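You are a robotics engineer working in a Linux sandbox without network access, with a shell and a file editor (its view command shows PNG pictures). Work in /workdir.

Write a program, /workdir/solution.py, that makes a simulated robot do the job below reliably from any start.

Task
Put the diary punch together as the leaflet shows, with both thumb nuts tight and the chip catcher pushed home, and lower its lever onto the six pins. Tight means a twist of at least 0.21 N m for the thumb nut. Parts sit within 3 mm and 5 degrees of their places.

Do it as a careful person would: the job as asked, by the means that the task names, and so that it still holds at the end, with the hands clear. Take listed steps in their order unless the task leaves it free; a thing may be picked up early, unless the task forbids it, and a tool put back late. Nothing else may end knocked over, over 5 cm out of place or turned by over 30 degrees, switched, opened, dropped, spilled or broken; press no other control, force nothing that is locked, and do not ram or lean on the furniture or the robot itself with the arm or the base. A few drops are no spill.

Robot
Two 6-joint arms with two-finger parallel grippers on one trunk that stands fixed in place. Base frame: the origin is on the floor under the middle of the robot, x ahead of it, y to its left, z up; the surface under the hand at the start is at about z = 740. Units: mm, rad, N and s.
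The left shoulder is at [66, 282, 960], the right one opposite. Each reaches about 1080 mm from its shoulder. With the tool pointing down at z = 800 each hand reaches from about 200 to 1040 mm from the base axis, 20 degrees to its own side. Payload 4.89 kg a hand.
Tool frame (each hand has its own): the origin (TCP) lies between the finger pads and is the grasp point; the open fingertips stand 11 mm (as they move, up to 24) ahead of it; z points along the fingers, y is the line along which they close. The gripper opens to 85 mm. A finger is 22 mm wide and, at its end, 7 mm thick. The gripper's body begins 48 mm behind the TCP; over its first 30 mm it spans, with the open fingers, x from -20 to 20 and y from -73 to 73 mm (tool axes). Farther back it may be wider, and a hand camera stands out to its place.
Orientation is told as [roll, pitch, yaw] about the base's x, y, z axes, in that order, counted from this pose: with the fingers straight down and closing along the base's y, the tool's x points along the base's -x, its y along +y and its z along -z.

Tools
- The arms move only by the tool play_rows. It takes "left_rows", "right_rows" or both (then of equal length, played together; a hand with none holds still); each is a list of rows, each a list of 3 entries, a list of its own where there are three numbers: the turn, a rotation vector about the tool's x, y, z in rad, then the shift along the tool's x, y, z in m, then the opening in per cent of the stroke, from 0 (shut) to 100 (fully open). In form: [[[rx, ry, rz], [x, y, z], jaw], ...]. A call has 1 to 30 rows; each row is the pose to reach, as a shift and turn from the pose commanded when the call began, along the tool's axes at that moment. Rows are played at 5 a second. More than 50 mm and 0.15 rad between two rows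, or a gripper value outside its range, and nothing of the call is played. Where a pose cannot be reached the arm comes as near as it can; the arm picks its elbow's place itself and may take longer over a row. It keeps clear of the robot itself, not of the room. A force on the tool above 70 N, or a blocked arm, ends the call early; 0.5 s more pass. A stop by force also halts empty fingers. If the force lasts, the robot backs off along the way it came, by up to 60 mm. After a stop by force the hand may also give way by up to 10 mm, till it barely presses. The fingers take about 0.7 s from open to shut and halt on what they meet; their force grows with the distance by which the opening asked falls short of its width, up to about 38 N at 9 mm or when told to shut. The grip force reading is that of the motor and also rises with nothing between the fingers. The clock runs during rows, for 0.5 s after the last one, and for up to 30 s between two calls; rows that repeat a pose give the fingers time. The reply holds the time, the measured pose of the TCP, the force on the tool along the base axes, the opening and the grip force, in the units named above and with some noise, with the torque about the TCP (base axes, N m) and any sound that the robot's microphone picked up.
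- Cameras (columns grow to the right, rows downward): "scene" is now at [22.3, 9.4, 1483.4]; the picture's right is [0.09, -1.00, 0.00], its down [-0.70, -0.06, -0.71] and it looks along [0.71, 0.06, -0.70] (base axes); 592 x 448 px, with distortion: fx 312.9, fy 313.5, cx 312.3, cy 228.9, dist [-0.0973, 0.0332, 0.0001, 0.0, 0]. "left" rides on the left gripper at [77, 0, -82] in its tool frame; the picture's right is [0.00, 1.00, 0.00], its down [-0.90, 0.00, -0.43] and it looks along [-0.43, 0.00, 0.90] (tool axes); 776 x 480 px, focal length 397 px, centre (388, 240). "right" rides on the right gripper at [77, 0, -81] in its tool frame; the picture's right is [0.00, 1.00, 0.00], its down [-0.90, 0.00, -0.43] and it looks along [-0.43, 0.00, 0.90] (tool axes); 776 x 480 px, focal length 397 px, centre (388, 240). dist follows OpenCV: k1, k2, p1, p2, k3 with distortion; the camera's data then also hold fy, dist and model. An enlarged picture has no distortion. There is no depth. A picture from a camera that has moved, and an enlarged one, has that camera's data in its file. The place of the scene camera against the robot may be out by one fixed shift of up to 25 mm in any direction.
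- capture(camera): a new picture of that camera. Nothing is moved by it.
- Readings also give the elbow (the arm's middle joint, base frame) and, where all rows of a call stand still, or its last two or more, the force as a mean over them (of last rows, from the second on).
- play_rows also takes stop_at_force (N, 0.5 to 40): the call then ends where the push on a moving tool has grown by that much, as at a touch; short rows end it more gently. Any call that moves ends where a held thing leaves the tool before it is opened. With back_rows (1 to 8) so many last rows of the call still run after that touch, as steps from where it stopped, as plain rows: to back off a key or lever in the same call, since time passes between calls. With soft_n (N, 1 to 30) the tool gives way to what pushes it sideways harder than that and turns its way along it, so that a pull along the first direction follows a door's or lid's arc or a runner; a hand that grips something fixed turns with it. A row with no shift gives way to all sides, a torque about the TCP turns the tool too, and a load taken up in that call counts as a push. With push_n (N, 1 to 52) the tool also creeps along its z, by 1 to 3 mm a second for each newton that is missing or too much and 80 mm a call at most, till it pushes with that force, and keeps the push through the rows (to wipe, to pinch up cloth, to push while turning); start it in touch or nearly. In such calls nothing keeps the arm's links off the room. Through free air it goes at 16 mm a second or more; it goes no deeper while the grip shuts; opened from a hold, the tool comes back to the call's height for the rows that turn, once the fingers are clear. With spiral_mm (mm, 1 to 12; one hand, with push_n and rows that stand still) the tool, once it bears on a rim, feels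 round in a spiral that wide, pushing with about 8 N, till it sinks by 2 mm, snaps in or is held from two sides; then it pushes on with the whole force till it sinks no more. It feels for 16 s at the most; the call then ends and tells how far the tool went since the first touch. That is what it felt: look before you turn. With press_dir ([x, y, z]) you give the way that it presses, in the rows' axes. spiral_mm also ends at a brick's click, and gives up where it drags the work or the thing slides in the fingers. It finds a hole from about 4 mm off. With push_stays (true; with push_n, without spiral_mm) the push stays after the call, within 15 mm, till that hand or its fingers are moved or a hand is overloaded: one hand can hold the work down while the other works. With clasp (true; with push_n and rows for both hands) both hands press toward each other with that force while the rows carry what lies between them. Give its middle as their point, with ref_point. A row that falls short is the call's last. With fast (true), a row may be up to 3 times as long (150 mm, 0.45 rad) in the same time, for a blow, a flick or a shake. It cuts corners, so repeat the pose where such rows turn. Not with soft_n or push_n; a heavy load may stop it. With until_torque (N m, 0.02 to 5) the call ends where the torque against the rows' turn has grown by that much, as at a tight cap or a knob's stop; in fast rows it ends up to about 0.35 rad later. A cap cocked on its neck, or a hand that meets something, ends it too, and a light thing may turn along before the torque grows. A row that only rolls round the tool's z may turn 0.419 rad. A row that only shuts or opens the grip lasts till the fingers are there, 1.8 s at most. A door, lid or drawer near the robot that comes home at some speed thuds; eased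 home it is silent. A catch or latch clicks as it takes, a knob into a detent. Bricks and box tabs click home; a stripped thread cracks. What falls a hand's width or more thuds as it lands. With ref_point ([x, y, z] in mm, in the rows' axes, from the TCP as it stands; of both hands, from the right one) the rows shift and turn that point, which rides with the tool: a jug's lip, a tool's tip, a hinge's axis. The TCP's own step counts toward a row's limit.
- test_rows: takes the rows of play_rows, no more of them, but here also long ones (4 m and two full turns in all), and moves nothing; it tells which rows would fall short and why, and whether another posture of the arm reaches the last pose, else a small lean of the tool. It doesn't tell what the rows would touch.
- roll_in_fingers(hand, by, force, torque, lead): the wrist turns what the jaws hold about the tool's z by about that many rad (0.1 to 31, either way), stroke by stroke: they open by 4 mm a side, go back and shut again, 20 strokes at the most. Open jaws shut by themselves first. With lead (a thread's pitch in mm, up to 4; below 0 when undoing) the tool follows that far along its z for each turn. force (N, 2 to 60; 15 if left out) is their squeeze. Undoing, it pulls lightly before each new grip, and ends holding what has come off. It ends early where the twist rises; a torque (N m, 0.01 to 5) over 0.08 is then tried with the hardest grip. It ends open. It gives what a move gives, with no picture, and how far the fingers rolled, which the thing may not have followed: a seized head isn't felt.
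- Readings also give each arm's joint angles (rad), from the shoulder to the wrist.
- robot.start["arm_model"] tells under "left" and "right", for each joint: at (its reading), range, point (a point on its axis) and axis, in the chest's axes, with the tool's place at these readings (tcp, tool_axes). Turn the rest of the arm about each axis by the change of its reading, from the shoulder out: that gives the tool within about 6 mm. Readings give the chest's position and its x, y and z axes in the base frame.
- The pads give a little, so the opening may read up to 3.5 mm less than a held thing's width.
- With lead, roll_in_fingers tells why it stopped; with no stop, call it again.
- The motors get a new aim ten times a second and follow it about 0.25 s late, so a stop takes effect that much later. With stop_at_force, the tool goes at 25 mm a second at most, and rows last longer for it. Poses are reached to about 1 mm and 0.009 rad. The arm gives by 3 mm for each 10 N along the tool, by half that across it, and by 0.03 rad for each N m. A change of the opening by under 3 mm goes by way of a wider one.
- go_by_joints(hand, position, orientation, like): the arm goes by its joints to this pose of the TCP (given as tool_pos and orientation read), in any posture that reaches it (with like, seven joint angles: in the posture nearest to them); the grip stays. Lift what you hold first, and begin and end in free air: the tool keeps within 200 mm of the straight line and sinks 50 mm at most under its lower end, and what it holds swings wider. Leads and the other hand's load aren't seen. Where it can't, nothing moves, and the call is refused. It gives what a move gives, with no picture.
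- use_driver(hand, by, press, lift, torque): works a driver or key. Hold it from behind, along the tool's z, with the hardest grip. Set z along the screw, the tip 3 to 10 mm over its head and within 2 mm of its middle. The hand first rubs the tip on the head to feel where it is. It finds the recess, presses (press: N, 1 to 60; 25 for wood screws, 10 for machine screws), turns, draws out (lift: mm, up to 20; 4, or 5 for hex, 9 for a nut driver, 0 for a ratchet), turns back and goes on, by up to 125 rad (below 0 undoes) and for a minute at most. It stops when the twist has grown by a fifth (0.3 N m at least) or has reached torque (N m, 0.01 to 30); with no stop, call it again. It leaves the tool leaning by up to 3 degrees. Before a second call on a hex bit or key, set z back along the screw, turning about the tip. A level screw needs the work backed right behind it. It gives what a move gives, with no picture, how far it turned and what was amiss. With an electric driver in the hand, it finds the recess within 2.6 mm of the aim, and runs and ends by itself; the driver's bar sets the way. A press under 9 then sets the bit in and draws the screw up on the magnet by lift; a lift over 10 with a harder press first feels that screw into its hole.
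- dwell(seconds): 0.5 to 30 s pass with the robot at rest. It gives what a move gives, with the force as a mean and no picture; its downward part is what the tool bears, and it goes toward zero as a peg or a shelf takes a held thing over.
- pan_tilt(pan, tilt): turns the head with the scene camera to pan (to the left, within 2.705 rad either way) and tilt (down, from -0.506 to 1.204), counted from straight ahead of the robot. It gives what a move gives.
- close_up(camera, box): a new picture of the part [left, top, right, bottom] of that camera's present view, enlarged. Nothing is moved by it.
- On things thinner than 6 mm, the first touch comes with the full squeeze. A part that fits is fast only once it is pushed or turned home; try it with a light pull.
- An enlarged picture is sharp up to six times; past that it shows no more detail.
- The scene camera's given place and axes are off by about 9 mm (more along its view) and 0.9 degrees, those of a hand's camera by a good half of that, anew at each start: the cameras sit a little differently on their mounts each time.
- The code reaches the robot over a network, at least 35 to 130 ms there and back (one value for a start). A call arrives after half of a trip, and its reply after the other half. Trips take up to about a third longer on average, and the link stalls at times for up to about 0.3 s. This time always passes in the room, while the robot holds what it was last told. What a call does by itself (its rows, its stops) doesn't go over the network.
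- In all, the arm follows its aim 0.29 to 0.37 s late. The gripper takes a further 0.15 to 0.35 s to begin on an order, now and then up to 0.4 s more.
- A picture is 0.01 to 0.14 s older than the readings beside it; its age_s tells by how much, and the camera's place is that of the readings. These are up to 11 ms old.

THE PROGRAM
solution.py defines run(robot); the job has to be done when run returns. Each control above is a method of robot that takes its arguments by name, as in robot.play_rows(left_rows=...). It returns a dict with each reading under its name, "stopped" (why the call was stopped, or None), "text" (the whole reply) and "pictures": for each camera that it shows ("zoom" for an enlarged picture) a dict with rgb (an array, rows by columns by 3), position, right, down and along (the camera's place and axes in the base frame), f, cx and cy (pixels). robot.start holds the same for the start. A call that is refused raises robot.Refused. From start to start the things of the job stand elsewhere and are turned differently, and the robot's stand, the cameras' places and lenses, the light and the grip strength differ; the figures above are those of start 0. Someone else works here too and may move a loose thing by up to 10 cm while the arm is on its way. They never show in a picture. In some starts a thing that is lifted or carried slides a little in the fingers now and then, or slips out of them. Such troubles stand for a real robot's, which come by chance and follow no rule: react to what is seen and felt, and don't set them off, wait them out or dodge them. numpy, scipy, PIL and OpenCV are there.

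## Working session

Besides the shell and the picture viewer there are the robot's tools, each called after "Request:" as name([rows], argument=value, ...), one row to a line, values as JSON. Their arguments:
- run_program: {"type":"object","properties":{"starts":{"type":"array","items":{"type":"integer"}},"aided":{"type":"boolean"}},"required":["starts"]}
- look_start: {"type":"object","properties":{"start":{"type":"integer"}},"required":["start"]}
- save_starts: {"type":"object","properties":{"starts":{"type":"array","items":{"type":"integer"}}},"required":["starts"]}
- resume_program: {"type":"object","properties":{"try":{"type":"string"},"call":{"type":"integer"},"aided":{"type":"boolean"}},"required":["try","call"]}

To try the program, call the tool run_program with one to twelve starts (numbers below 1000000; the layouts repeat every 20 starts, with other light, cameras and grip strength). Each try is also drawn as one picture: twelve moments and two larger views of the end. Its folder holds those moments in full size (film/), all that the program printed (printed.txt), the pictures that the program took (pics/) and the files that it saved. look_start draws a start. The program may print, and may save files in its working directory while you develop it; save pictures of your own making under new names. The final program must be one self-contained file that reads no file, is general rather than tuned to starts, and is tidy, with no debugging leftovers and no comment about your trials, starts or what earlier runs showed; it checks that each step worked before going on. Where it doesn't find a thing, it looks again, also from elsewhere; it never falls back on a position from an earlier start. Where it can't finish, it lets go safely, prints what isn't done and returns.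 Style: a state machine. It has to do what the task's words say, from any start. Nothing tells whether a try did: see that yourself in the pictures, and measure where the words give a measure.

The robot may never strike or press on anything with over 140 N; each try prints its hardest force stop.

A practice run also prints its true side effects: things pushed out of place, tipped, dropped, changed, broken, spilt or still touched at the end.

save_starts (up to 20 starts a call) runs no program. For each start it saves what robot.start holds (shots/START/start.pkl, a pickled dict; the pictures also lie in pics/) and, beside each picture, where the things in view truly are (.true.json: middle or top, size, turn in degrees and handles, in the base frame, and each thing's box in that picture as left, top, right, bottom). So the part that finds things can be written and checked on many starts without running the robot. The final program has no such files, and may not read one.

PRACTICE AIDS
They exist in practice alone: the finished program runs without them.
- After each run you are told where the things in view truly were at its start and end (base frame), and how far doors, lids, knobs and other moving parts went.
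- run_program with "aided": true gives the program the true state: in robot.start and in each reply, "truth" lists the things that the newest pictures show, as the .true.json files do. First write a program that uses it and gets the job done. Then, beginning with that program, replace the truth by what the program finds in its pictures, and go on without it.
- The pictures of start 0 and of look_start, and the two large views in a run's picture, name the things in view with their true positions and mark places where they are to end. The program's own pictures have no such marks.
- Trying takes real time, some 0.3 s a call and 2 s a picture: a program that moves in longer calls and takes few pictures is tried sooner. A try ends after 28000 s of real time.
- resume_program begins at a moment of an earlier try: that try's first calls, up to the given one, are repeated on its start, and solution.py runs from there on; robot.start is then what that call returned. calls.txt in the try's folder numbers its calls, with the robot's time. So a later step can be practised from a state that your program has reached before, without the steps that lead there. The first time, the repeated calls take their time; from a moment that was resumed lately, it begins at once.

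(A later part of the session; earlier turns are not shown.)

```bash
cd /workdir && cat src/g_job.py
```

```text
# --------------------------------------------------------------------------
# The job
# --------------------------------------------------------------------------

class State(Enum):
    FIND_PUNCH = 'find the punch'
    CATCHER = 'push the chip catcher home'
    DIE = 'lay the die plate on'
    GUIDE = 'lay the pin guide on'
    STRAY_NUT = 'pick up a stray thumb nut'
    SET_NUT = 'set the thumb nuts on the studs'
    TIGHTEN_NUT = 'tighten the thumb nuts'
    STRAY_PIN = 'pick up a stray pin'
    PINS = 'put the pins in'
    INSPECT = 'look the punch over'
    LEVER = 'lower the lever'
    DONE = 'done'


class Job:
    """The state machine. A state's method does one step, checks it and names the next state."""

    def __init__(self, robot):
        self.robot = robot
        self.bench = Bench(robot)
        self.state = State.FIND_PUNCH
        self.steps = {
            State.FIND_PUNCH: self.find_punch,
            State.CATCHER: lambda: self.fit(self.catcher, State.DIE),
            State.DIE: lambda: self.fit(self.die, State.GUIDE),
            State.GUIDE: lambda: self.fit(self.guide, State.SET_NUT),
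            State.STRAY_NUT: lambda: self.pick_up_stray(STRAY_NUT, State.SET_NUT),
            State.SET_NUT: self.set_nut_on,
            State.TIGHTEN_NUT: self.tighten_nut,
            State.STRAY_PIN: lambda: self.pick_up_stray(STRAY_PIN, State.PINS),
            State.PINS: self.put_pin_in,
            State.INSPECT: self.inspect,
            State.LEVER: self.lower_lever,
        }
        self.setbacks_in_a_row = 0
        self.built = False

    def run(self):
        setbacks = 0
        while (self.state is not State.DONE and self.setbacks_in_a_row < SETBACKS_A_STEP
               and setbacks < SETBACKS_IN_ALL):
            try:
                self.state = self.steps[self.state]()
                self.setbacks_in_a_row = 0
            except (Setback, self.robot.Refused) as setback:
                print('Setback in "%s": %s.' % (self.state.value, setback))
                self.setbacks_in_a_row += 1
                setbacks += 1
                self.bench.free_the_hand()
                if self.state is State.TIGHTEN_NUT:
                    self.state = State.SET_NUT
        self.leave()

    def leave(self):
        if self.bench.working:
            with suppress(Setback, self.robot.Refused):
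                self.bench.park(self.bench.working)
        states = list(State)
        left = [state.value for state in states[states.index(self.state):-1]
                if state not in (State.STRAY_NUT, State.STRAY_PIN)]
        print('Not done: %s.' % '; '.join(left) if left else 'The punch is together and its lever is down.')

    def find_punch(self):
        bench = self.bench
        for arm in bench.arms:
            bench.park(arm)
        if self.setbacks_in_a_row:
            self.robot.pan_tilt(pan=(0.0, 0.4, -0.4)[self.setbacks_in_a_row % 3], tilt=0.75)
        view = View(self.robot.capture(camera='scene')['pictures']['scene'])
        guesses = spot(view, PUNCH, np.array([750, 0, TABLE_Z]), 480, 1)
        if not guesses:
            raise Setback('the head does not see the punch')
        bench.punch = guesses[0]
        for arm in bench.arms:
            bench.calibrate(arm)
            view, middle = bench.overview(place(bench.punch, (-35, arm.side * 230, 0)), 0)
            for part in PARTS:
                bench.note_loose(part, view, middle)
        bench.note_rack()
        self.lay_out_seats(bench.punch)
        return State.CATCHER

    def lay_out_seats(self, punch):
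        def from_above(part, y, z, rim):
            return Seat(part, punch @ pose((0, y, z)), -Z, run=rim - z)

        self.catcher = Seat(CATCHER_PART, punch @ pose((CATCHER_HOME, 0, PLATE_TOP)), punch[:3, 0], run=80,
                            slack=2, walls=[place(punch, wall) for wall in TUNNEL_WALLS])
        self.die = from_above(DIE_PART, 0, BLOCK_TOP, STUD_TOP)
        self.guide = from_above(GUIDE_PART, 0, BLOCK_TOP + DIE_THICK, STUD_TOP)
        self.nuts = [from_above(NUT_PART, y, GUIDE_TOP, STUD_TOP) for y in (-STUD_Y, STUD_Y)]
        self.pins = [from_above(PIN_PART, y, PIN_SEAT, GUIDE_TOP) for y in PIN_HOLES_Y[::-1]]
        self.nuts_to_do = [replace(seat, slack=seat.run + 3) for seat in self.nuts]
        self.pins_to_do = list(self.pins)

    def fit(self, seat, then):
        self.bench.fit(seat, seat.part)
        return State.INSPECT if self.built and then is State.DIE else then

    def fit_round(self, seat, stray):
        """Fits a round part. Tells whether one was known to be at hand."""
        bench = self.bench
        part = stray.laid if bench.loose[stray.laid] else stray.standing
        if not bench.loose[part] and bench.seen_at(seat) is None:
            return False
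        bench.fit(seat, part)
        return True

    def pick_up_stray(self, stray, then):
        """Finds a round part that is not where it was, and makes it ready to be taken."""
        bench, thing = self.bench, stray.fallen.thing
        frame = bench.search_stray(stray)
        if frame[2, 2] > UPRIGHT:
            bench.loose[stray.standing].append(frame)
            return then
        for goal in stray.stages(frame, bench.punch):
            bench.take(stray.fallen, frame, Seat(stray.fallen, goal, -Z, run=0))
            bench.set_down(goal)
            bench.last_seen[stray.standing] = goal
            frame = bench.measure_round(thing, place(goal, Z * thing.level))
            if not lies_near(frame, goal):
                raise Setback('the %s has not stayed where it was laid' % thing.name)
        bench.loose[stray.laid].append(frame)
        return then

    def set_nut_on(self):
        return State.TIGHTEN_NUT if self.fit_round(self.nuts_to_do[0], STRAY_NUT) else State.STRAY_NUT

    def tighten_nut(self):
        bench, seat = self.bench, replace(self.nuts_to_do[0], slack=3)
        arm = bench.nearer_arm(seat.frame[:3, 3])

        def over_nut(yaw, height=30.5):
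            return pose(place(seat.frame, Z * height), tool_axes(0, yaw - 0.4 * arm.side))

        arm.opening = NUT_OPENING
        bench.travel(arm, over_nut(1.5, 60))
        if arm.feel(-29.5 * Z, 4):
            raise Setback('the fingers met something on the way to the stud')
        self.run_nut_down(arm, over_nut)
        twist = self.twist_nut(arm, over_nut)
        arm.grip(NUT_OPENING)
        arm.move(over_nut(0), swing=0.4)
        bench.let_go(NUT_OPENING)
        if twist < TIGHT_ENOUGH:
            raise Setback('the thumb nut took only %.2f N m' % twist)
        if not seat.holds(bench.examine([seat], from_here=True)[seat]):
            raise Setback('the thumb nut is not down on the pin guide')
        self.nuts_to_do.pop(0)
        return State.SET_NUT if self.nuts_to_do else State.PINS

    @staticmethod
    def run_nut_down(arm, over_nut):
        """Turns the nut with a light grip, half a turn a stroke, till it is snug."""
        end = over_nut(-1.5, 29.6)
        for _ in range(20):
            arm.move(over_nut(1.5), swing=0.4, rest=3)
            arm.grip(NUT_WIDTH - 2.5)
            stopped = arm.play(arm.rows_to([end], 10, 0.4) + [end], until_torque=SNUG)
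            arm.grip(NUT_OPENING)
            if stopped:
                arm.take_aim_from_reading()
                if 'torque' in stopped:
                    return
        raise Setback('the thumb nut does not come down')

    @staticmethod
    def twist_nut(arm, over_nut):
        """Turns on in small steps with the hardest grip. Gives the highest twist that was felt."""
        arm.move(over_nut(0.8), swing=0.4, rest=3)
        arm.grip(0)
        twist = 0.0
        for yaw in np.arange(0.7, -1.5, -0.1):
            arm.move(over_nut(yaw), swing=0.04, rest=0)
            twist = max(twist, arm.moment[2])
            if twist >= (TIGHTEN_TO if yaw > -0.75 else TIGHT_ENOUGH):
                break
        return twist

    def put_pin_in(self):
        if not self.pins_to_do:
            return State.INSPECT
        if not self.fit_round(self.pins_to_do[0], STRAY_PIN):
            return State.STRAY_PIN
        self.pins_to_do.pop(0)
        return State.PINS

    def inspect(self):
        """Before the lever comes down: is all still in its place?"""
        self.built = True
        frames = self.bench.examine([self.catcher] + self.nuts + self.pins)
        amiss = [seat for seat, frame in frames.items() if not seat.holds(frame)]
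        if not amiss:
            return State.LEVER
        self.nuts_to_do = [replace(seat, slack=seat.run + 3, tried=True) for seat in self.nuts if seat in amiss]
        self.pins_to_do = [seat for seat in self.pins if seat in amiss]
        self.state = (State.CATCHER if self.catcher in amiss else
                      State.SET_NUT if self.nuts_to_do else State.PINS)
        raise Setback('the %s is no longer seen in its place' % amiss[0].part.thing.name)

    def lever_angle(self, arm, expected):
        """The lever's angle, if its handle is seen near the expected one, or None."""
        hinge = self.bench.punch @ pose(HINGE)
        guess = hinge @ pose(axes=turn(Y * expected))
        handle = place(guess, -X * 0.7 * HANDLE_RADIUS)
        for pitch, yaw in ((-0.8, 0), (-0.8, -0.4)) if expected else ((-0.2, 0), (-0.4, -0.8)):
            view = self.bench.look_at(arm, handle, 330, pitch, yaw)
            seen = best_sighting([view], LEVER, [guess], (0.5, 0.5, 0.5, 0, 0.05, 0), 8)
            if seen is not None:
                return change_of(inverse(hinge) @ seen)[4]
        return None

    def lower_lever(self):
        bench = self.bench
        arm = bench.nearer_arm(bench.punch[:3, 3])
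        angle = self.lever_angle(arm, LEVER_OPEN)
        if angle is not None:
            self.swing_lever(arm, angle)
        angle = self.lever_angle(arm, 0.0)
        if angle is None or abs(angle) > np.radians(3):
            raise Setback('the lever is not seen resting on the pins')
        return State.DONE

    def swing_lever(self, arm, angle):
        """Leads the handle down between loosely closed fingers, till the pins bear it."""
        bench = self.bench
        along = unit((0.45, -0.75 * arm.side, -0.48))

        def at_handle(angle):
            outward = turn(Y * angle) @ -X
            across = unit(along * (outward @ along) - outward)
            axes = np.array([across, np.cross(along, across), along]).T
            return bench.punch @ pose(HINGE + HANDLE_RADIUS * outward - 2 * along, axes)

        def lead(start, end, force):
            return arm.play([at_handle(angle) for angle in np.linspace(start, end, 25)[1:]], stop_at_force=force)

        beside = at_handle(angle) @ pose(-70 * Z)
        arm.opening = 60
        arm.move(pose(place(bench.punch, (-15, 120 * arm.side, 310)), beside[:3, :3]), beside)
        if arm.feel(70 * beside[:3, 2], 5):
            raise Setback('the fingers met something on the way to the handle')
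        arm.grip(26)
        nearly_down = np.radians(5)
        halfway = (angle + nearly_down) / 2
        if lead(angle, halfway, 15) or lead(halfway, nearly_down, 15):
            raise Setback('the lever meets something on its way down')
        lead(nearly_down, np.radians(-4), 3)
        bench.let_go(50)


def run(robot):
    Job(robot).run()
```

```bash
cd /workdir && cat src/e_parts.py
```

```text
# --------------------------------------------------------------------------
# The parts and their seats
# --------------------------------------------------------------------------

@dataclass
class Grasp:
    """A way for the right hand to hold a part."""
    tool: np.ndarray            # in the part's frame
    width: float
    opening: float
    cost: float = 0.0


@dataclass(eq=False)
class Part:
    """A kind of loose part, and how it is handled."""
    thing: Thing
    bulk: np.ndarray
    grasps: list
    touch: float                # the force at which it counts as having met something
    count: int = 1
    floors: tuple = (0.0,)      # heights over the table at which it may stand
    turns: tuple = (0.0,)       # about its z, that leave it the same
    mirrored: bool = True       # whether the left hand's grasps mirror the right one's
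    watched: bool = True        # whether the hand's camera can see it on the way down
    when_held: Thing = None

    def grasps_for(self, arm):
        if arm.side < 0 or not self.mirrored:
            return self.grasps
        return [replace(grasp, tool=MIRROR @ grasp.tool @ MIRROR) for grasp in self.grasps]

    def surroundings(self, frame):
        """Corners of a box round the part, to enlarge a picture to."""
        low, high = self.bulk.min(0) - 12, self.bulk.max(0) + 12
        return place(frame, box_corners(*zip(low, high)))


def pinching(point, lean=0.0, yaw=0.0):
    axes = tool_axes(-lean, yaw)
    return pose(point - PINCH * axes[:, 2], axes)


CATCHER_PART = Part(CATCHER, box_corners((-55, 33), (-60, 60), (0, 21)),
                    [Grasp(pinching((-48.5, 0, 11), lean=0.3), 18, 36)], touch=15, floors=(0.0, PLATE_TOP))
DIE_PART = Part(DIE, box_corners((-15, 15), (-92, 92), (0, DIE_THICK)),
                [Grasp(pinching((0, y, 6), yaw=np.pi / 2), 30, 40, abs(y)) for y in (0, -16, 16)],
                touch=6, floors=(DIE_REST, 0.0), turns=(0, np.pi))
GUIDE_PART = Part(GUIDE, box_corners((-15, 15), (-92, 92), (0, GUIDE_THICK)),
                  [Grasp(pinching((0, y, z), yaw=np.pi / 2), 30, 40, abs(y) + z)
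                   for y in (0, -16, 16) for z in (10, 18.5)],
                  touch=6, floors=(0.0, DIE_REST), turns=(0, np.pi))
NUT_PART = Part(NUT, cylinder(14, (0, NUT_HEIGHT)), [Grasp(pinching((0, 0, 12), 0.3, 0.5), NUT_WIDTH, NUT_OPENING)],
                touch=4, count=2, turns=np.arange(-1.5, 1.6, 0.25))
PIN_PART = Part(PIN, cylinder(6.5, (0, PIN_LENGTH)), [Grasp(pinching((0, 0, 39), 0.35, np.pi / 2), 12, 28)],
                touch=3, count=6, floors=(PIN_IN_RACK,), when_held=HELD_PIN)
PARTS = (CATCHER_PART, DIE_PART, GUIDE_PART, NUT_PART, PIN_PART)


@dataclass(eq=False)
class Stray:
    """How a round part that has fallen over is stood up again.

    It is taken as it lies and laid on the free table. From there a hand that leans
    far over takes it anew, in a way that lets it be put in upright.
    """
    standing: Part
    fallen: Part
    laid: Part
    laid_at: np.ndarray         # in the punch's frame

    def stages(self, frame, punch):
        """The poses that it is put down in. Turning it from its head to its side takes room."""
        laid, middle = punch @ self.laid_at, pose(Z * self.laid.thing.level)
        on_its_head = laid @ middle @ pose(axes=turn(-X * np.pi / 2)) @ inverse(middle)
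        if lies_near(frame, laid):
            return []
        if frame[2, 2] < -0.9 and gap(frame, on_its_head)[0] > 45:
            return [on_its_head, laid]
        return [laid]


def lies_near(frame, goal):
    """Whether a round part lies about here, and points about this way."""
    return frame is not None and gap(frame, goal)[0] < 45 and frame[:3, 2] @ goal[:3, 2] > 0.9


def across(downhill, along, lean, spin=0.0):
    """A grasp across a tilted round part. At a lean of 90 degrees it stands square to its axis."""
    return pinching((0, downhill, along), lean, np.pi / 2) @ upright((0, 0, 0), spin)


def endwise_grasps(length, downhill):
    """Grasps by the two ends, for a part that lies along a wall."""
    return [Grasp(across(downhill, length / 2, np.pi / 2, spin + skew) @ pose(X * aside),
                  length, length + 11, 14 + 10 * abs(skew) + abs(aside))
            for spin, skew, aside in product((-np.pi / 2, np.pi / 2), np.arange(-3, 4) / 10, np.arange(-3, 4) * 2.5)
            if abs(aside) + abs(skew) * length / 2 < 11.5]


def also_leaning(grasps):
    """These grasps, and the same with the fingers tipped onto one corner or the other."""
    def tipped(grasp, way):
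        tip = fingertip(grasp.width) * Z
        onto_corner = pose(tip + 3 * way * X, turn(-0.5 * way * Y)) @ pose(-tip - 11 * way * X)
        return replace(grasp, tool=grasp.tool @ onto_corner)

    return grasps + [tipped(grasp, way) for grasp in grasps for way in (-1, 1)]


def stray(part, lying, grasps, leaning_grasp, axis_height, rise):
    laid = replace(part, thing=lying, grasps=[leaning_grasp], turns=(0.0,), mirrored=False,
                   when_held=part.when_held or part.thing)
    fallen = replace(laid, grasps=grasps, turns=np.arange(8) * np.pi / 4, watched=False)
    return Stray(part, fallen, laid, tilted(lying, np.array([-120, -240, axis_height]), unit((-0.63, 0.78, rise))))


def stray_pin():
    leaning = Grasp(across(-6.9, 38.8, 0.61), 12, 26)
    grasps = [Grasp(across(-0.8, along, np.pi / 2, spin + skew) @ pose(Y * aside), 11 if along > 40 else 9, 24,
                    abs(along - 41) / 8 + 15 * abs(skew) + abs(aside))
              for spin, along, skew, aside in product((0, np.pi), (41, 46, 31, 22, 13), (0, -0.3, 0.3), (0, -4, 4))]
    grasps = also_leaning(grasps + endwise_grasps(PIN_LENGTH, 1.9)) + [leaning]
    return stray(PIN_PART, LYING_PIN, grasps, leaning, 6.0, 0.04)


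def stray_nut():
    leaning = Grasp(across(-1.2, 12, 0.61), NUT_WIDTH, NUT_OPENING)
    grasps = [Grasp(across(1, along, np.pi / 2, spin), NUT_WIDTH, NUT_OPENING, abs(along - 11.5))
              for spin, along in product((0, np.pi), (11.5, 5, 18))]
    upside_down = [Grasp(across(1, 4.6, 2.18), NUT_WIDTH, NUT_OPENING),
                   Grasp(across(0, 10, np.pi), NUT_WIDTH, NUT_OPENING)]
    grasps = also_leaning(grasps + endwise_grasps(NUT_HEIGHT, 1.0)) + upside_down
    return stray(NUT_PART, LYING_NUT, grasps, leaning, 13.3, 0.0)


STRAY_PIN, STRAY_NUT = stray_pin(), stray_nut()


@dataclass(eq=False)
class Seat:
    """Where a part is to end, after a last straight run along `way`."""
    part: Part
    frame: np.ndarray
    way: np.ndarray
    run: float
    slack: float = 3.0          # how far short of the end it may stay
    walls: tuple = ()           # solids that hide some of it there
    tried: bool = False         # whether a part has been brought to it yet

    def before(self, distance):
        return shifted(self.frame, -distance * self.way)

    def short_by(self, frame):
        return (self.frame[:3, 3] - frame[:3, 3]) @ self.way

    def holds(self, frame):
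        if frame is None:
            return False
        short = self.short_by(frame)
        aside, askew = gap(self.before(short), frame)
        return -3 < short < self.slack and aside < 3 and askew < np.radians(5)

    def find(self, view):
        """The part's pose, if the picture shows it in this seat or on its last run."""
        views, thing = [view.without(self.walls)], self.part.thing
        spread = (*(1 + 3 * np.abs(self.frame[:3, :3].T @ self.way)), 0, 0, 0.01)
        frame = best_sighting(views, thing, [self.frame], spread, 4)
        if not self.holds(frame):
            guesses = [self.before(distance) for distance in np.arange(0, self.run + 4, 4)]
            frame = best_sighting(views, thing, guesses, spread, 4)
        on_its_run = replace(self, slack=self.run + 4).holds(frame)
        return frame if on_its_run else None


@dataclass(eq=False)
class Hold:
    """A part in a hand."""
    part: Part
    arm: Arm
    grasp: Grasp
    offset: np.ndarray          # its pose in the tool's frame
    origin: np.ndarray          # where it was taken from

    @property
    def frame(self):
        return self.arm.tool @ self.offset

    def tool_for(self, frame):
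        return frame @ inverse(self.offset)

    def is_gripped(self):
        return abs(self.arm.width - self.grasp.width) < 5.5

    def check(self):
        if not self.is_gripped():
            raise Setback('the %s is not between the fingers' % self.part.thing.name)

    def follow_slide(self):
        """Looks whether the part has slid or tilted between the pads, and allows for it."""
        self.check()
        views = [self.arm.look(self.part.surroundings(self.frame))]
        thing, pads = self.part.when_held or self.part.thing, self.arm.tool @ pose(Z * PINCH)
        spread = (3, 0.3, 3, 0.005, 0.1, 0.005)
        seen = best_sighting(views, thing, [self.frame], spread, 6, pads)
        if seen is None:
            slides = [nudge((x, 0, z, 0, tilt, 0)) for x, z, tilt in product((-6, 0, 6), (0, 6), (-0.2, 0, 0.2))]
            guesses = [pads @ slide @ inverse(pads) @ self.frame for slide in slides]
            seen = best_sighting(views, thing, guesses, spread, 4, pads)
        if seen is not None:
            distance, angle = gap(seen, self.frame)
            if distance > 1.5 or angle > np.radians(3):
                self.offset = inverse(self.arm.tool) @ seen
```

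```bash
cd /workdir && cat src/f_bench.py
```

```text
# --------------------------------------------------------------------------
# Getting about, looking and handling
# --------------------------------------------------------------------------

# Distance, pitch and the left hand's yaw of the views that things are looked at in.
CALIBRATION_VIEWS = ((320, 0.1, 0), (270, 0.15, -1.5), (270, -0.65, -0.2), (280, -0.1, 0.7))
SEAT_VIEWS = ((230, -0.4, 0), (220, 0.1, 0), (220, -0.2, -1.2))
STRAY_VIEWS = ((230, 0, 1.3), (230, 0, 0), (230, -0.1, -1.4))
# Places round the punch to look over, with the left hand's yaw.
SEARCH_PLACES = ((-35, 230, 0), (-35, -230, 0), (-170, 0, 0), (0, 260, -1.0), (0, -260, -1.0),
                 (0, -40, -1.3), (-140, 380, 0), (-140, -380, 0))
TABLE_SPAN = (-260, 240)        # ahead of the punch's middle, as far as a hand reaches


class Obstacle:
    """A convex solid, as a hand that comes from above meets it."""

    def __init__(self, solid):
        corners = cv2.convexHull(solid[:, :2].astype(np.float32))[:, 0]
        self.outward = unit((np.roll(corners, -1, 0) - corners)[:, ::-1] * (1, -1))
        self.offsets = (self.outward * corners).sum(1)
        self.top = solid[:, 2].max() - 1.5

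    def room(self, points):
        """How far those points stay out of it that are lower than its top."""
        low = points[points[:, 2] < self.top, :2]
        return (low @ self.outward.T - self.offsets).max(1).min(initial=np.inf)


def hand_points(opening):
    """Points on the fingers, the gripper's body and its camera, in the tool's frame."""
    half, tip = opening / 2, fingertip(opening)
    fingers = [box_corners((-11, 0, 11), (-half - thick, -half, half, half + thick), [tip - back])
               for back, thick in ((0, 8), (16, 11), (38, 32))]
    return np.vstack(fingers + [box_corners((-20, 20), np.linspace(-73, 73, 7), [-48]),
                                CAMERA_AT + box_corners((-15, 15), (-25, 0, 25), [0])])


class Bench:
    """The two hands at the table, and what they know of it."""

    def __init__(self, robot):
        self.robot = robot
        self.arms = [Arm(robot, 'right'), Arm(robot, 'left')]
        self.working = None
        self.hold = None
        self.punch = None
        self.rack = []
        self.loose = defaultdict(list)
        self.last_seen = {}
        self.seated = []
        self.bumps = []

    # Getting about

    def raised(self, tool):
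        table = TABLE_Z if self.punch is None else self.punch[2, 3]
        return shifted(tool, Z * max(0, table + CARRY_HEIGHT - tool[2, 3]))

    def drawn_back(self, tool):
        """This pose, or the nearest one on the robot's side of the lever and the leaflet."""
        return tool if self.punch is None else shifted(tool, X * min(0, self.punch[0, 3] - tool[0, 3]))

    def beyond(self, points, foot):
        """How far these points reach through a wall that leans back from a line across the table."""
        ahead, _, height = (points - self.punch[:3, 3]).T
        return np.max(ahead - foot - LEANING_BACK * height)

    def way_to(self, arm, target):
        start, end = (arm.within_reach(self.raised(tool)) for tool in (arm.aim, target))
        way = [start, self.drawn_back(start), self.drawn_back(end), end, target]
        if abs(tool_yaw(start) - tool_yaw(end)) > 2.4:
            way.insert(2, pose(blend(way[1], way[2], 0.5)[:3, 3] - 60 * X, tool_axes()))
        elif gap(start, end)[0] < 90:
            del way[1:3]
        return way

    def travel(self, arm, target, step=35.0):
        """Takes a hand to a pose over the top of all that stands on the table."""
        if self.working not in (arm, None):
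            self.park(self.working)
        self.working = arm
        arm.move(*self.way_to(arm, target), step=step)

    def park(self, arm):
        arm.opening = STROKE
        arm.move(*self.way_to(arm, pose((540, arm.side * 430, 1000), tool_axes())))
        self.working = None

    def nearer_arm(self, point):
        return max(self.arms, key=lambda arm: arm.spare_reach(pose(point, tool_axes())))

    # Looking

    def look_at(self, arm, point, distance, pitch, yaw, around=None):
        """A picture of a point; from farther back where the reach is short or the lever in the way."""
        for lean in np.arange(0, 0.9, 0.04):
            axes = turn(-Y * lean) @ tool_axes(pitch, yaw * arm.side)
            tool = pose(point - axes @ (CAMERA_AT + distance * (1 + lean) * CLEAR_SIGHT), axes)
            reach = min(arm.spare_reach(tool), arm.spare_reach(self.raised(tool)))
            if reach > 20 and self.beyond(tool[:3, 3], LEVER_FOOT) < -HAND_RADIUS:
                arm.opening = STROKE
                self.travel(arm, tool)
                return arm.look(around)
        raise Setback('the %s hand cannot reach a place to look from' % arm.name)

    def calibrate(self, arm):
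        """Measures the punch, and with it how this hand's camera sits on its mount."""
        views = []
        for viewpoint in CALIBRATION_VIEWS:
            views.append(self.look_at(arm, place(self.punch, (-15, 0, 20)), *viewpoint))
            if len(views) == 1:
                guesses = spot(views[0], PUNCH, self.punch[:3, 3], 300, 1)
                if not guesses:
                    raise Setback('the punch is not where the head saw it')
                self.punch = guesses[0]
        sighting = measure(views, PUNCH, self.punch, (10, 10, 5, 0, 0, 0.05), 14, calibrate=True)
        if not sighting:
            raise Setback('the %s hand does not make out the punch' % arm.name)
        arm.mount = arm.mount @ sighting.mount_error
        self.punch = sighting.frame

    def on_table(self, point):
        return np.array([point[0], point[1], self.punch[2, 3]])

    def on_the_punch(self):
        """Solids round the open lever and the parts that are in place on top."""
        return ([place(self.punch, solid) for solid in OPEN_LEVER]
                + [place(seat.frame, seat.part.bulk) for seat in self.seated if seat.part is not CATCHER_PART])

    def overview(self, point, yaw):
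        """A picture of the table round a point, less what is on the punch, and its middle."""
        point = self.drawn_back(pose(self.on_table(point)))[:3, 3]
        view = self.look_at(self.nearer_arm(point), point, 380, 0.2, yaw)
        return view.without(self.on_the_punch()), point

    def overviews(self, part):
        """Overviews of more and more of the table, from where such a part was last seen."""
        last = self.last_seen.get(part, self.punch)[:3, 3]
        places = [(place(self.punch, (x, y, 0)), yaw) for x, y, yaw in SEARCH_PLACES]
        places.sort(key=lambda entry: np.linalg.norm(entry[0] - last))
        return (self.overview(point, yaw) for point, yaw in [(last, 0)] + places)

    def note_loose(self, part, view, middle):
        for floor in part.floors:
            found = all_standing(view, part.thing, middle + Z * floor, part.count + 3)
            if found:
                known = [old for old in self.loose[part] if all(gap(old, new)[0] > 15 for new in found)]
                self.loose[part] = found + known
                return

    def note_rack(self):
        """The rack is known from the pins that stand in it."""
        if self.loose[PIN_PART]:
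            pins = np.array([frame[:2, 3] for frame in self.loose[PIN_PART]], np.float32)
            middle, size, angle = cv2.minAreaRect(pins)
            corners = cv2.boxPoints((middle, tuple(side + 2 * RACK_MARGIN for side in size), angle))
            self.rack = [np.array([self.on_table(corner) + Z * RACK_TOP for corner in corners])]

    def search(self, part):
        """Where such a part was last seen; if nowhere, the table is looked over for it."""
        if not self.loose[part]:
            for view, middle in self.overviews(part):
                self.note_loose(part, view, middle)
                if self.loose[part]:
                    break
            else:
                raise Setback('no loose %s is to be seen' % part.thing.name)
        self.loose[part].sort(key=lambda frame: gap(frame, self.punch)[0])
        self.last_seen[part] = self.loose[part].pop(0)
        return self.last_seen[part]

    def measure_round(self, thing, point):
        """The pose of a round thing about here, seen from three sides, or None."""
        point = self.on_table(point)
        around = point + box_corners((-55, 55), (-55, 55), (0, 40))
        arm = self.nearer_arm(point)
        views = [self.look_at(arm, point + 20 * Z, *viewpoint, around) for viewpoint in STRAY_VIEWS]
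        return round_pose([view.without(self.on_the_punch()) for view in views], thing, point)

    def search_stray(self, stray):
        """Looks the table over for a round part, however it lies."""
        thing, ruled_out = stray.fallen.thing, []
        for view, middle in self.overviews(stray.standing):
            for point in round_things(view, thing, middle + Z * RACK_TOP):
                is_new = all(np.linalg.norm(point - other) > 25 for other in ruled_out)
                if is_new and TABLE_SPAN[0] < point[0] - self.punch[0, 3] < TABLE_SPAN[1]:
                    frame = self.measure_round(thing, point)
                    if frame is not None:
                        self.last_seen[stray.standing] = frame
                        return frame
                    ruled_out.append(point)
        raise Setback('no loose %s is to be seen' % thing.name)

    def examine(self, seats, from_here=False):
        """Where each seat's part is seen to be. Looks from elsewhere too while one is amiss."""
        around = np.vstack([seat.part.surroundings(seat.frame) for seat in seats])
        middle = around.mean(0) + 20 * Z
        arm = self.working if from_here else self.nearer_arm(middle)
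        frames = dict.fromkeys(seats)
        for viewpoint in [None] * from_here + list(SEAT_VIEWS):
            view = self.look_at(arm, middle, *viewpoint, around) if viewpoint else arm.look(around)
            for seat in seats:
                frame = None if seat.holds(frames[seat]) else seat.find(view)
                frames[seat] = frames[seat] if frame is None else frame
            if all(seat.holds(frames[seat]) for seat in seats):
                break
        return frames

    # Handling

    def choose_grasp(self, part, found, goal):
        """The hand, the part's turn and the grasp that leave the most reach and room."""
        table = box_corners((-900, 900), (-900, 900), [0])
        solids = [place(self.punch, solid) for solid in PUNCH_SOLIDS + [table]] + self.on_the_punch() + self.rack
        solids += [place(frame, other.bulk) for other in PARTS for frame in self.loose[other]]
        obstacles = [Obstacle(solid) for solid in solids]
        leaflet = LEAFLET_FOOT + max(0, self.beyond(place(found, part.bulk), LEAFLET_FOOT))

        def merit(arm, frame, grasp):
            pick, put = frame @ grasp.tool, goal @ grasp.tool
            lean = max(np.arccos(np.clip(-tool[2, 2], -1, 1)) for tool in (pick, put))
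            if lean > 1.2:
                return -1000 * lean
            reach = min(arm.spare_reach(self.raised(tool)) for tool in (pick, put))
            wrung = max(abs(tool_yaw(tool)) for tool in (pick, put))
            hand = place(pick, hand_points(grasp.opening))
            room = min(obstacle.room(hand) for obstacle in obstacles)
            bumps = sum(np.dot(gap(pick, bump), (0.15, 2)) < 1 for bump in self.bumps)
            own_side = arm.side * (found[1, 3] - self.punch[1, 3]) > 0
            return (3 * min(reach, 20) - 100 * max(wrung - 2.5, 0) + 30 * own_side - 4 * gap(pick, put)[1]
                    + 10 * np.clip(room - 1.5, -8, 0) + np.clip(room, 0, 10) - 40 * bumps
                    - 2 * max(self.beyond(hand, leaflet), 0) - 30 * lean - grasp.cost)

        return max(((arm, found @ upright((0, 0, 0), yaw), grasp) for arm in self.arms
                    for yaw in part.turns for grasp in part.grasps_for(arm)), key=lambda option: merit(*option))

    def sight_again(self, part, frame, walls):
        if not part.watched:
            return frame
        view = self.working.look(part.surroundings(frame)).without(walls)
        known = replace(part.thing, least_support=0.75 * np.array(part.thing.least_support))
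        frame = resting_near(view, known, frame)
        if frame is None:
            raise Setback('the %s is no longer where it was seen' % part.thing.name)
        return frame

    def take(self, part, found, seat):
        """Closes a hand on a part, in a way that suits this seat."""
        arm, frame, grasp = self.choose_grasp(part, found, seat.frame)
        arm.opening = grasp.opening
        self.travel(arm, shifted(frame @ grasp.tool, 60 * Z))
        frame = self.sight_again(part, frame, seat.walls)
        tool = frame @ grasp.tool
        arm.move(shifted(tool, 45 * Z))
        if arm.feel(-45 * Z, 6) and arm.tool[2, 3] > tool[2, 3] + 2:
            self.bumps.append(tool)
            raise Setback('the fingers met something on the way to the %s' % part.thing.name)
        if gap(self.sight_again(part, frame, seat.walls), frame)[0] > 3:
            raise Setback('the %s has been moved' % part.thing.name)
        arm.grip(0)
        left_free = change_of(inverse(arm.tool) @ tool) * (1, 0, 1, 0, 1, 0)
        self.hold = Hold(part, arm, grasp, nudge(left_free) @ inverse(grasp.tool), frame)
        self.hold.check()

    def carry(self, frame):
        hold = self.hold
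        hold.arm.move(shifted(hold.arm.aim, 40 * Z), step=15)
        hold.check()
        self.travel(hold.arm, hold.tool_for(frame), step=25)

    def line_up(self, seat):
        """Holds the part just before the start of its last run."""
        hold = self.hold
        start = hold.tool_for(seat.before(seat.run + 4))
        hold.arm.move(shifted(start, Z * (hold.arm.aim[2, 3] - start[2, 3])), shifted(start, 6 * Z), step=10)
        if seat.way @ Z:
            hold.arm.move(start, step=10)
            hold.arm.settle(start, hold.offset[:3, 3])
        else:
            hold.arm.settle(shifted(start, 6 * Z), hold.offset[:3, 3])
            hold.arm.feel(-10 * Z, 3, step=3)
            hold.arm.move(shifted(hold.arm.aim, 1.5 * Z))
        hold.check()

    def push_home(self, seat):
        """Runs the part in by feel, round in a spiral if it catches on a rim. Backs off if it stays out."""
        hold, start = self.hold, self.hold.arm.aim
        hold.arm.feel(seat.way * (seat.short_by(hold.frame) + 6), hold.part.touch, step=3)
        if seat.short_by(hold.frame) > seat.slack and seat.way @ Z:
            hold.arm.search_hole(1.7 * hold.part.touch, 4)
        hold.check()
        is_home = seat.short_by(hold.frame) <= seat.slack
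        if not is_home:
            hold.arm.move(start, step=5, free=False)
        return is_home

    def put_in(self, seat):
        """Brings what is held before its seat, looks how it is held, and runs it in. Tries twice."""
        for _ in range(2):
            self.carry(shifted(seat.before(seat.run), 25 * Z - 32 * self.punch[:3, 0]))
            self.hold.follow_slide()
            seat.tried = True
            self.line_up(seat)
            if self.push_home(seat):
                return
        raise Setback('the %s does not go in' % seat.part.thing.name)

    def let_go(self, opening=None):
        """Opens the working hand and draws it back along its fingers."""
        arm, hold, self.hold = self.working, self.hold, None
        arm.grip(opening or hold.grasp.opening)
        arm.move(shifted(arm.aim, -55 * arm.aim[:3, 2]), step=20)

    def seen_at(self, seat):
        """The pose of a part that has been left in this seat or short of it, or None."""
        return self.examine([seat])[seat] if seat.tried else None

    def fit(self, seat, part):
        """Brings a part into its seat and sees that it is there."""
        there = self.seen_at(seat)
        if not seat.holds(there):
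            if there is None:
                self.take(part, self.search(part), seat)
                self.put_in(seat)
            else:
                self.take(seat.part, there, seat)
                self.push_home(seat)
            self.let_go()
            if not seat.holds(self.examine([seat], from_here=True)[seat]):
                raise Setback('the %s is not seen in its place' % seat.part.thing.name)
        self.seated.append(seat)

    def lower(self, most):
        """Lowers what is held till it rests on something."""
        self.hold.arm.feel(-most * Z, self.hold.part.touch, step=3)

    def set_down(self, frame):
        """Puts what is held down at this pose, by feel, and lets go."""
        seat = Seat(self.hold.part, frame, -Z, run=RACK_TOP - PIN_IN_RACK)
        self.carry(seat.before(40))
        self.line_up(seat)
        self.lower(seat.run + 10)
        self.let_go()

    def free_the_hand(self):
        """After a setback: puts back what is held, or else down where it is, and lets go."""
        arm = self.working
        if self.hold and self.hold.is_gripped():
            with suppress(Setback, self.robot.Refused):
                self.set_down(self.hold.origin)
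                return
        if self.hold and self.hold.is_gripped():
            with suppress(Setback, self.robot.Refused):
                self.lower(arm.tool[2, 3] - self.punch[2, 3])
        if arm:
            with suppress(Setback, self.robot.Refused):
                self.let_go(float(np.clip(arm.width + 12, arm.opening, STROKE)))
```

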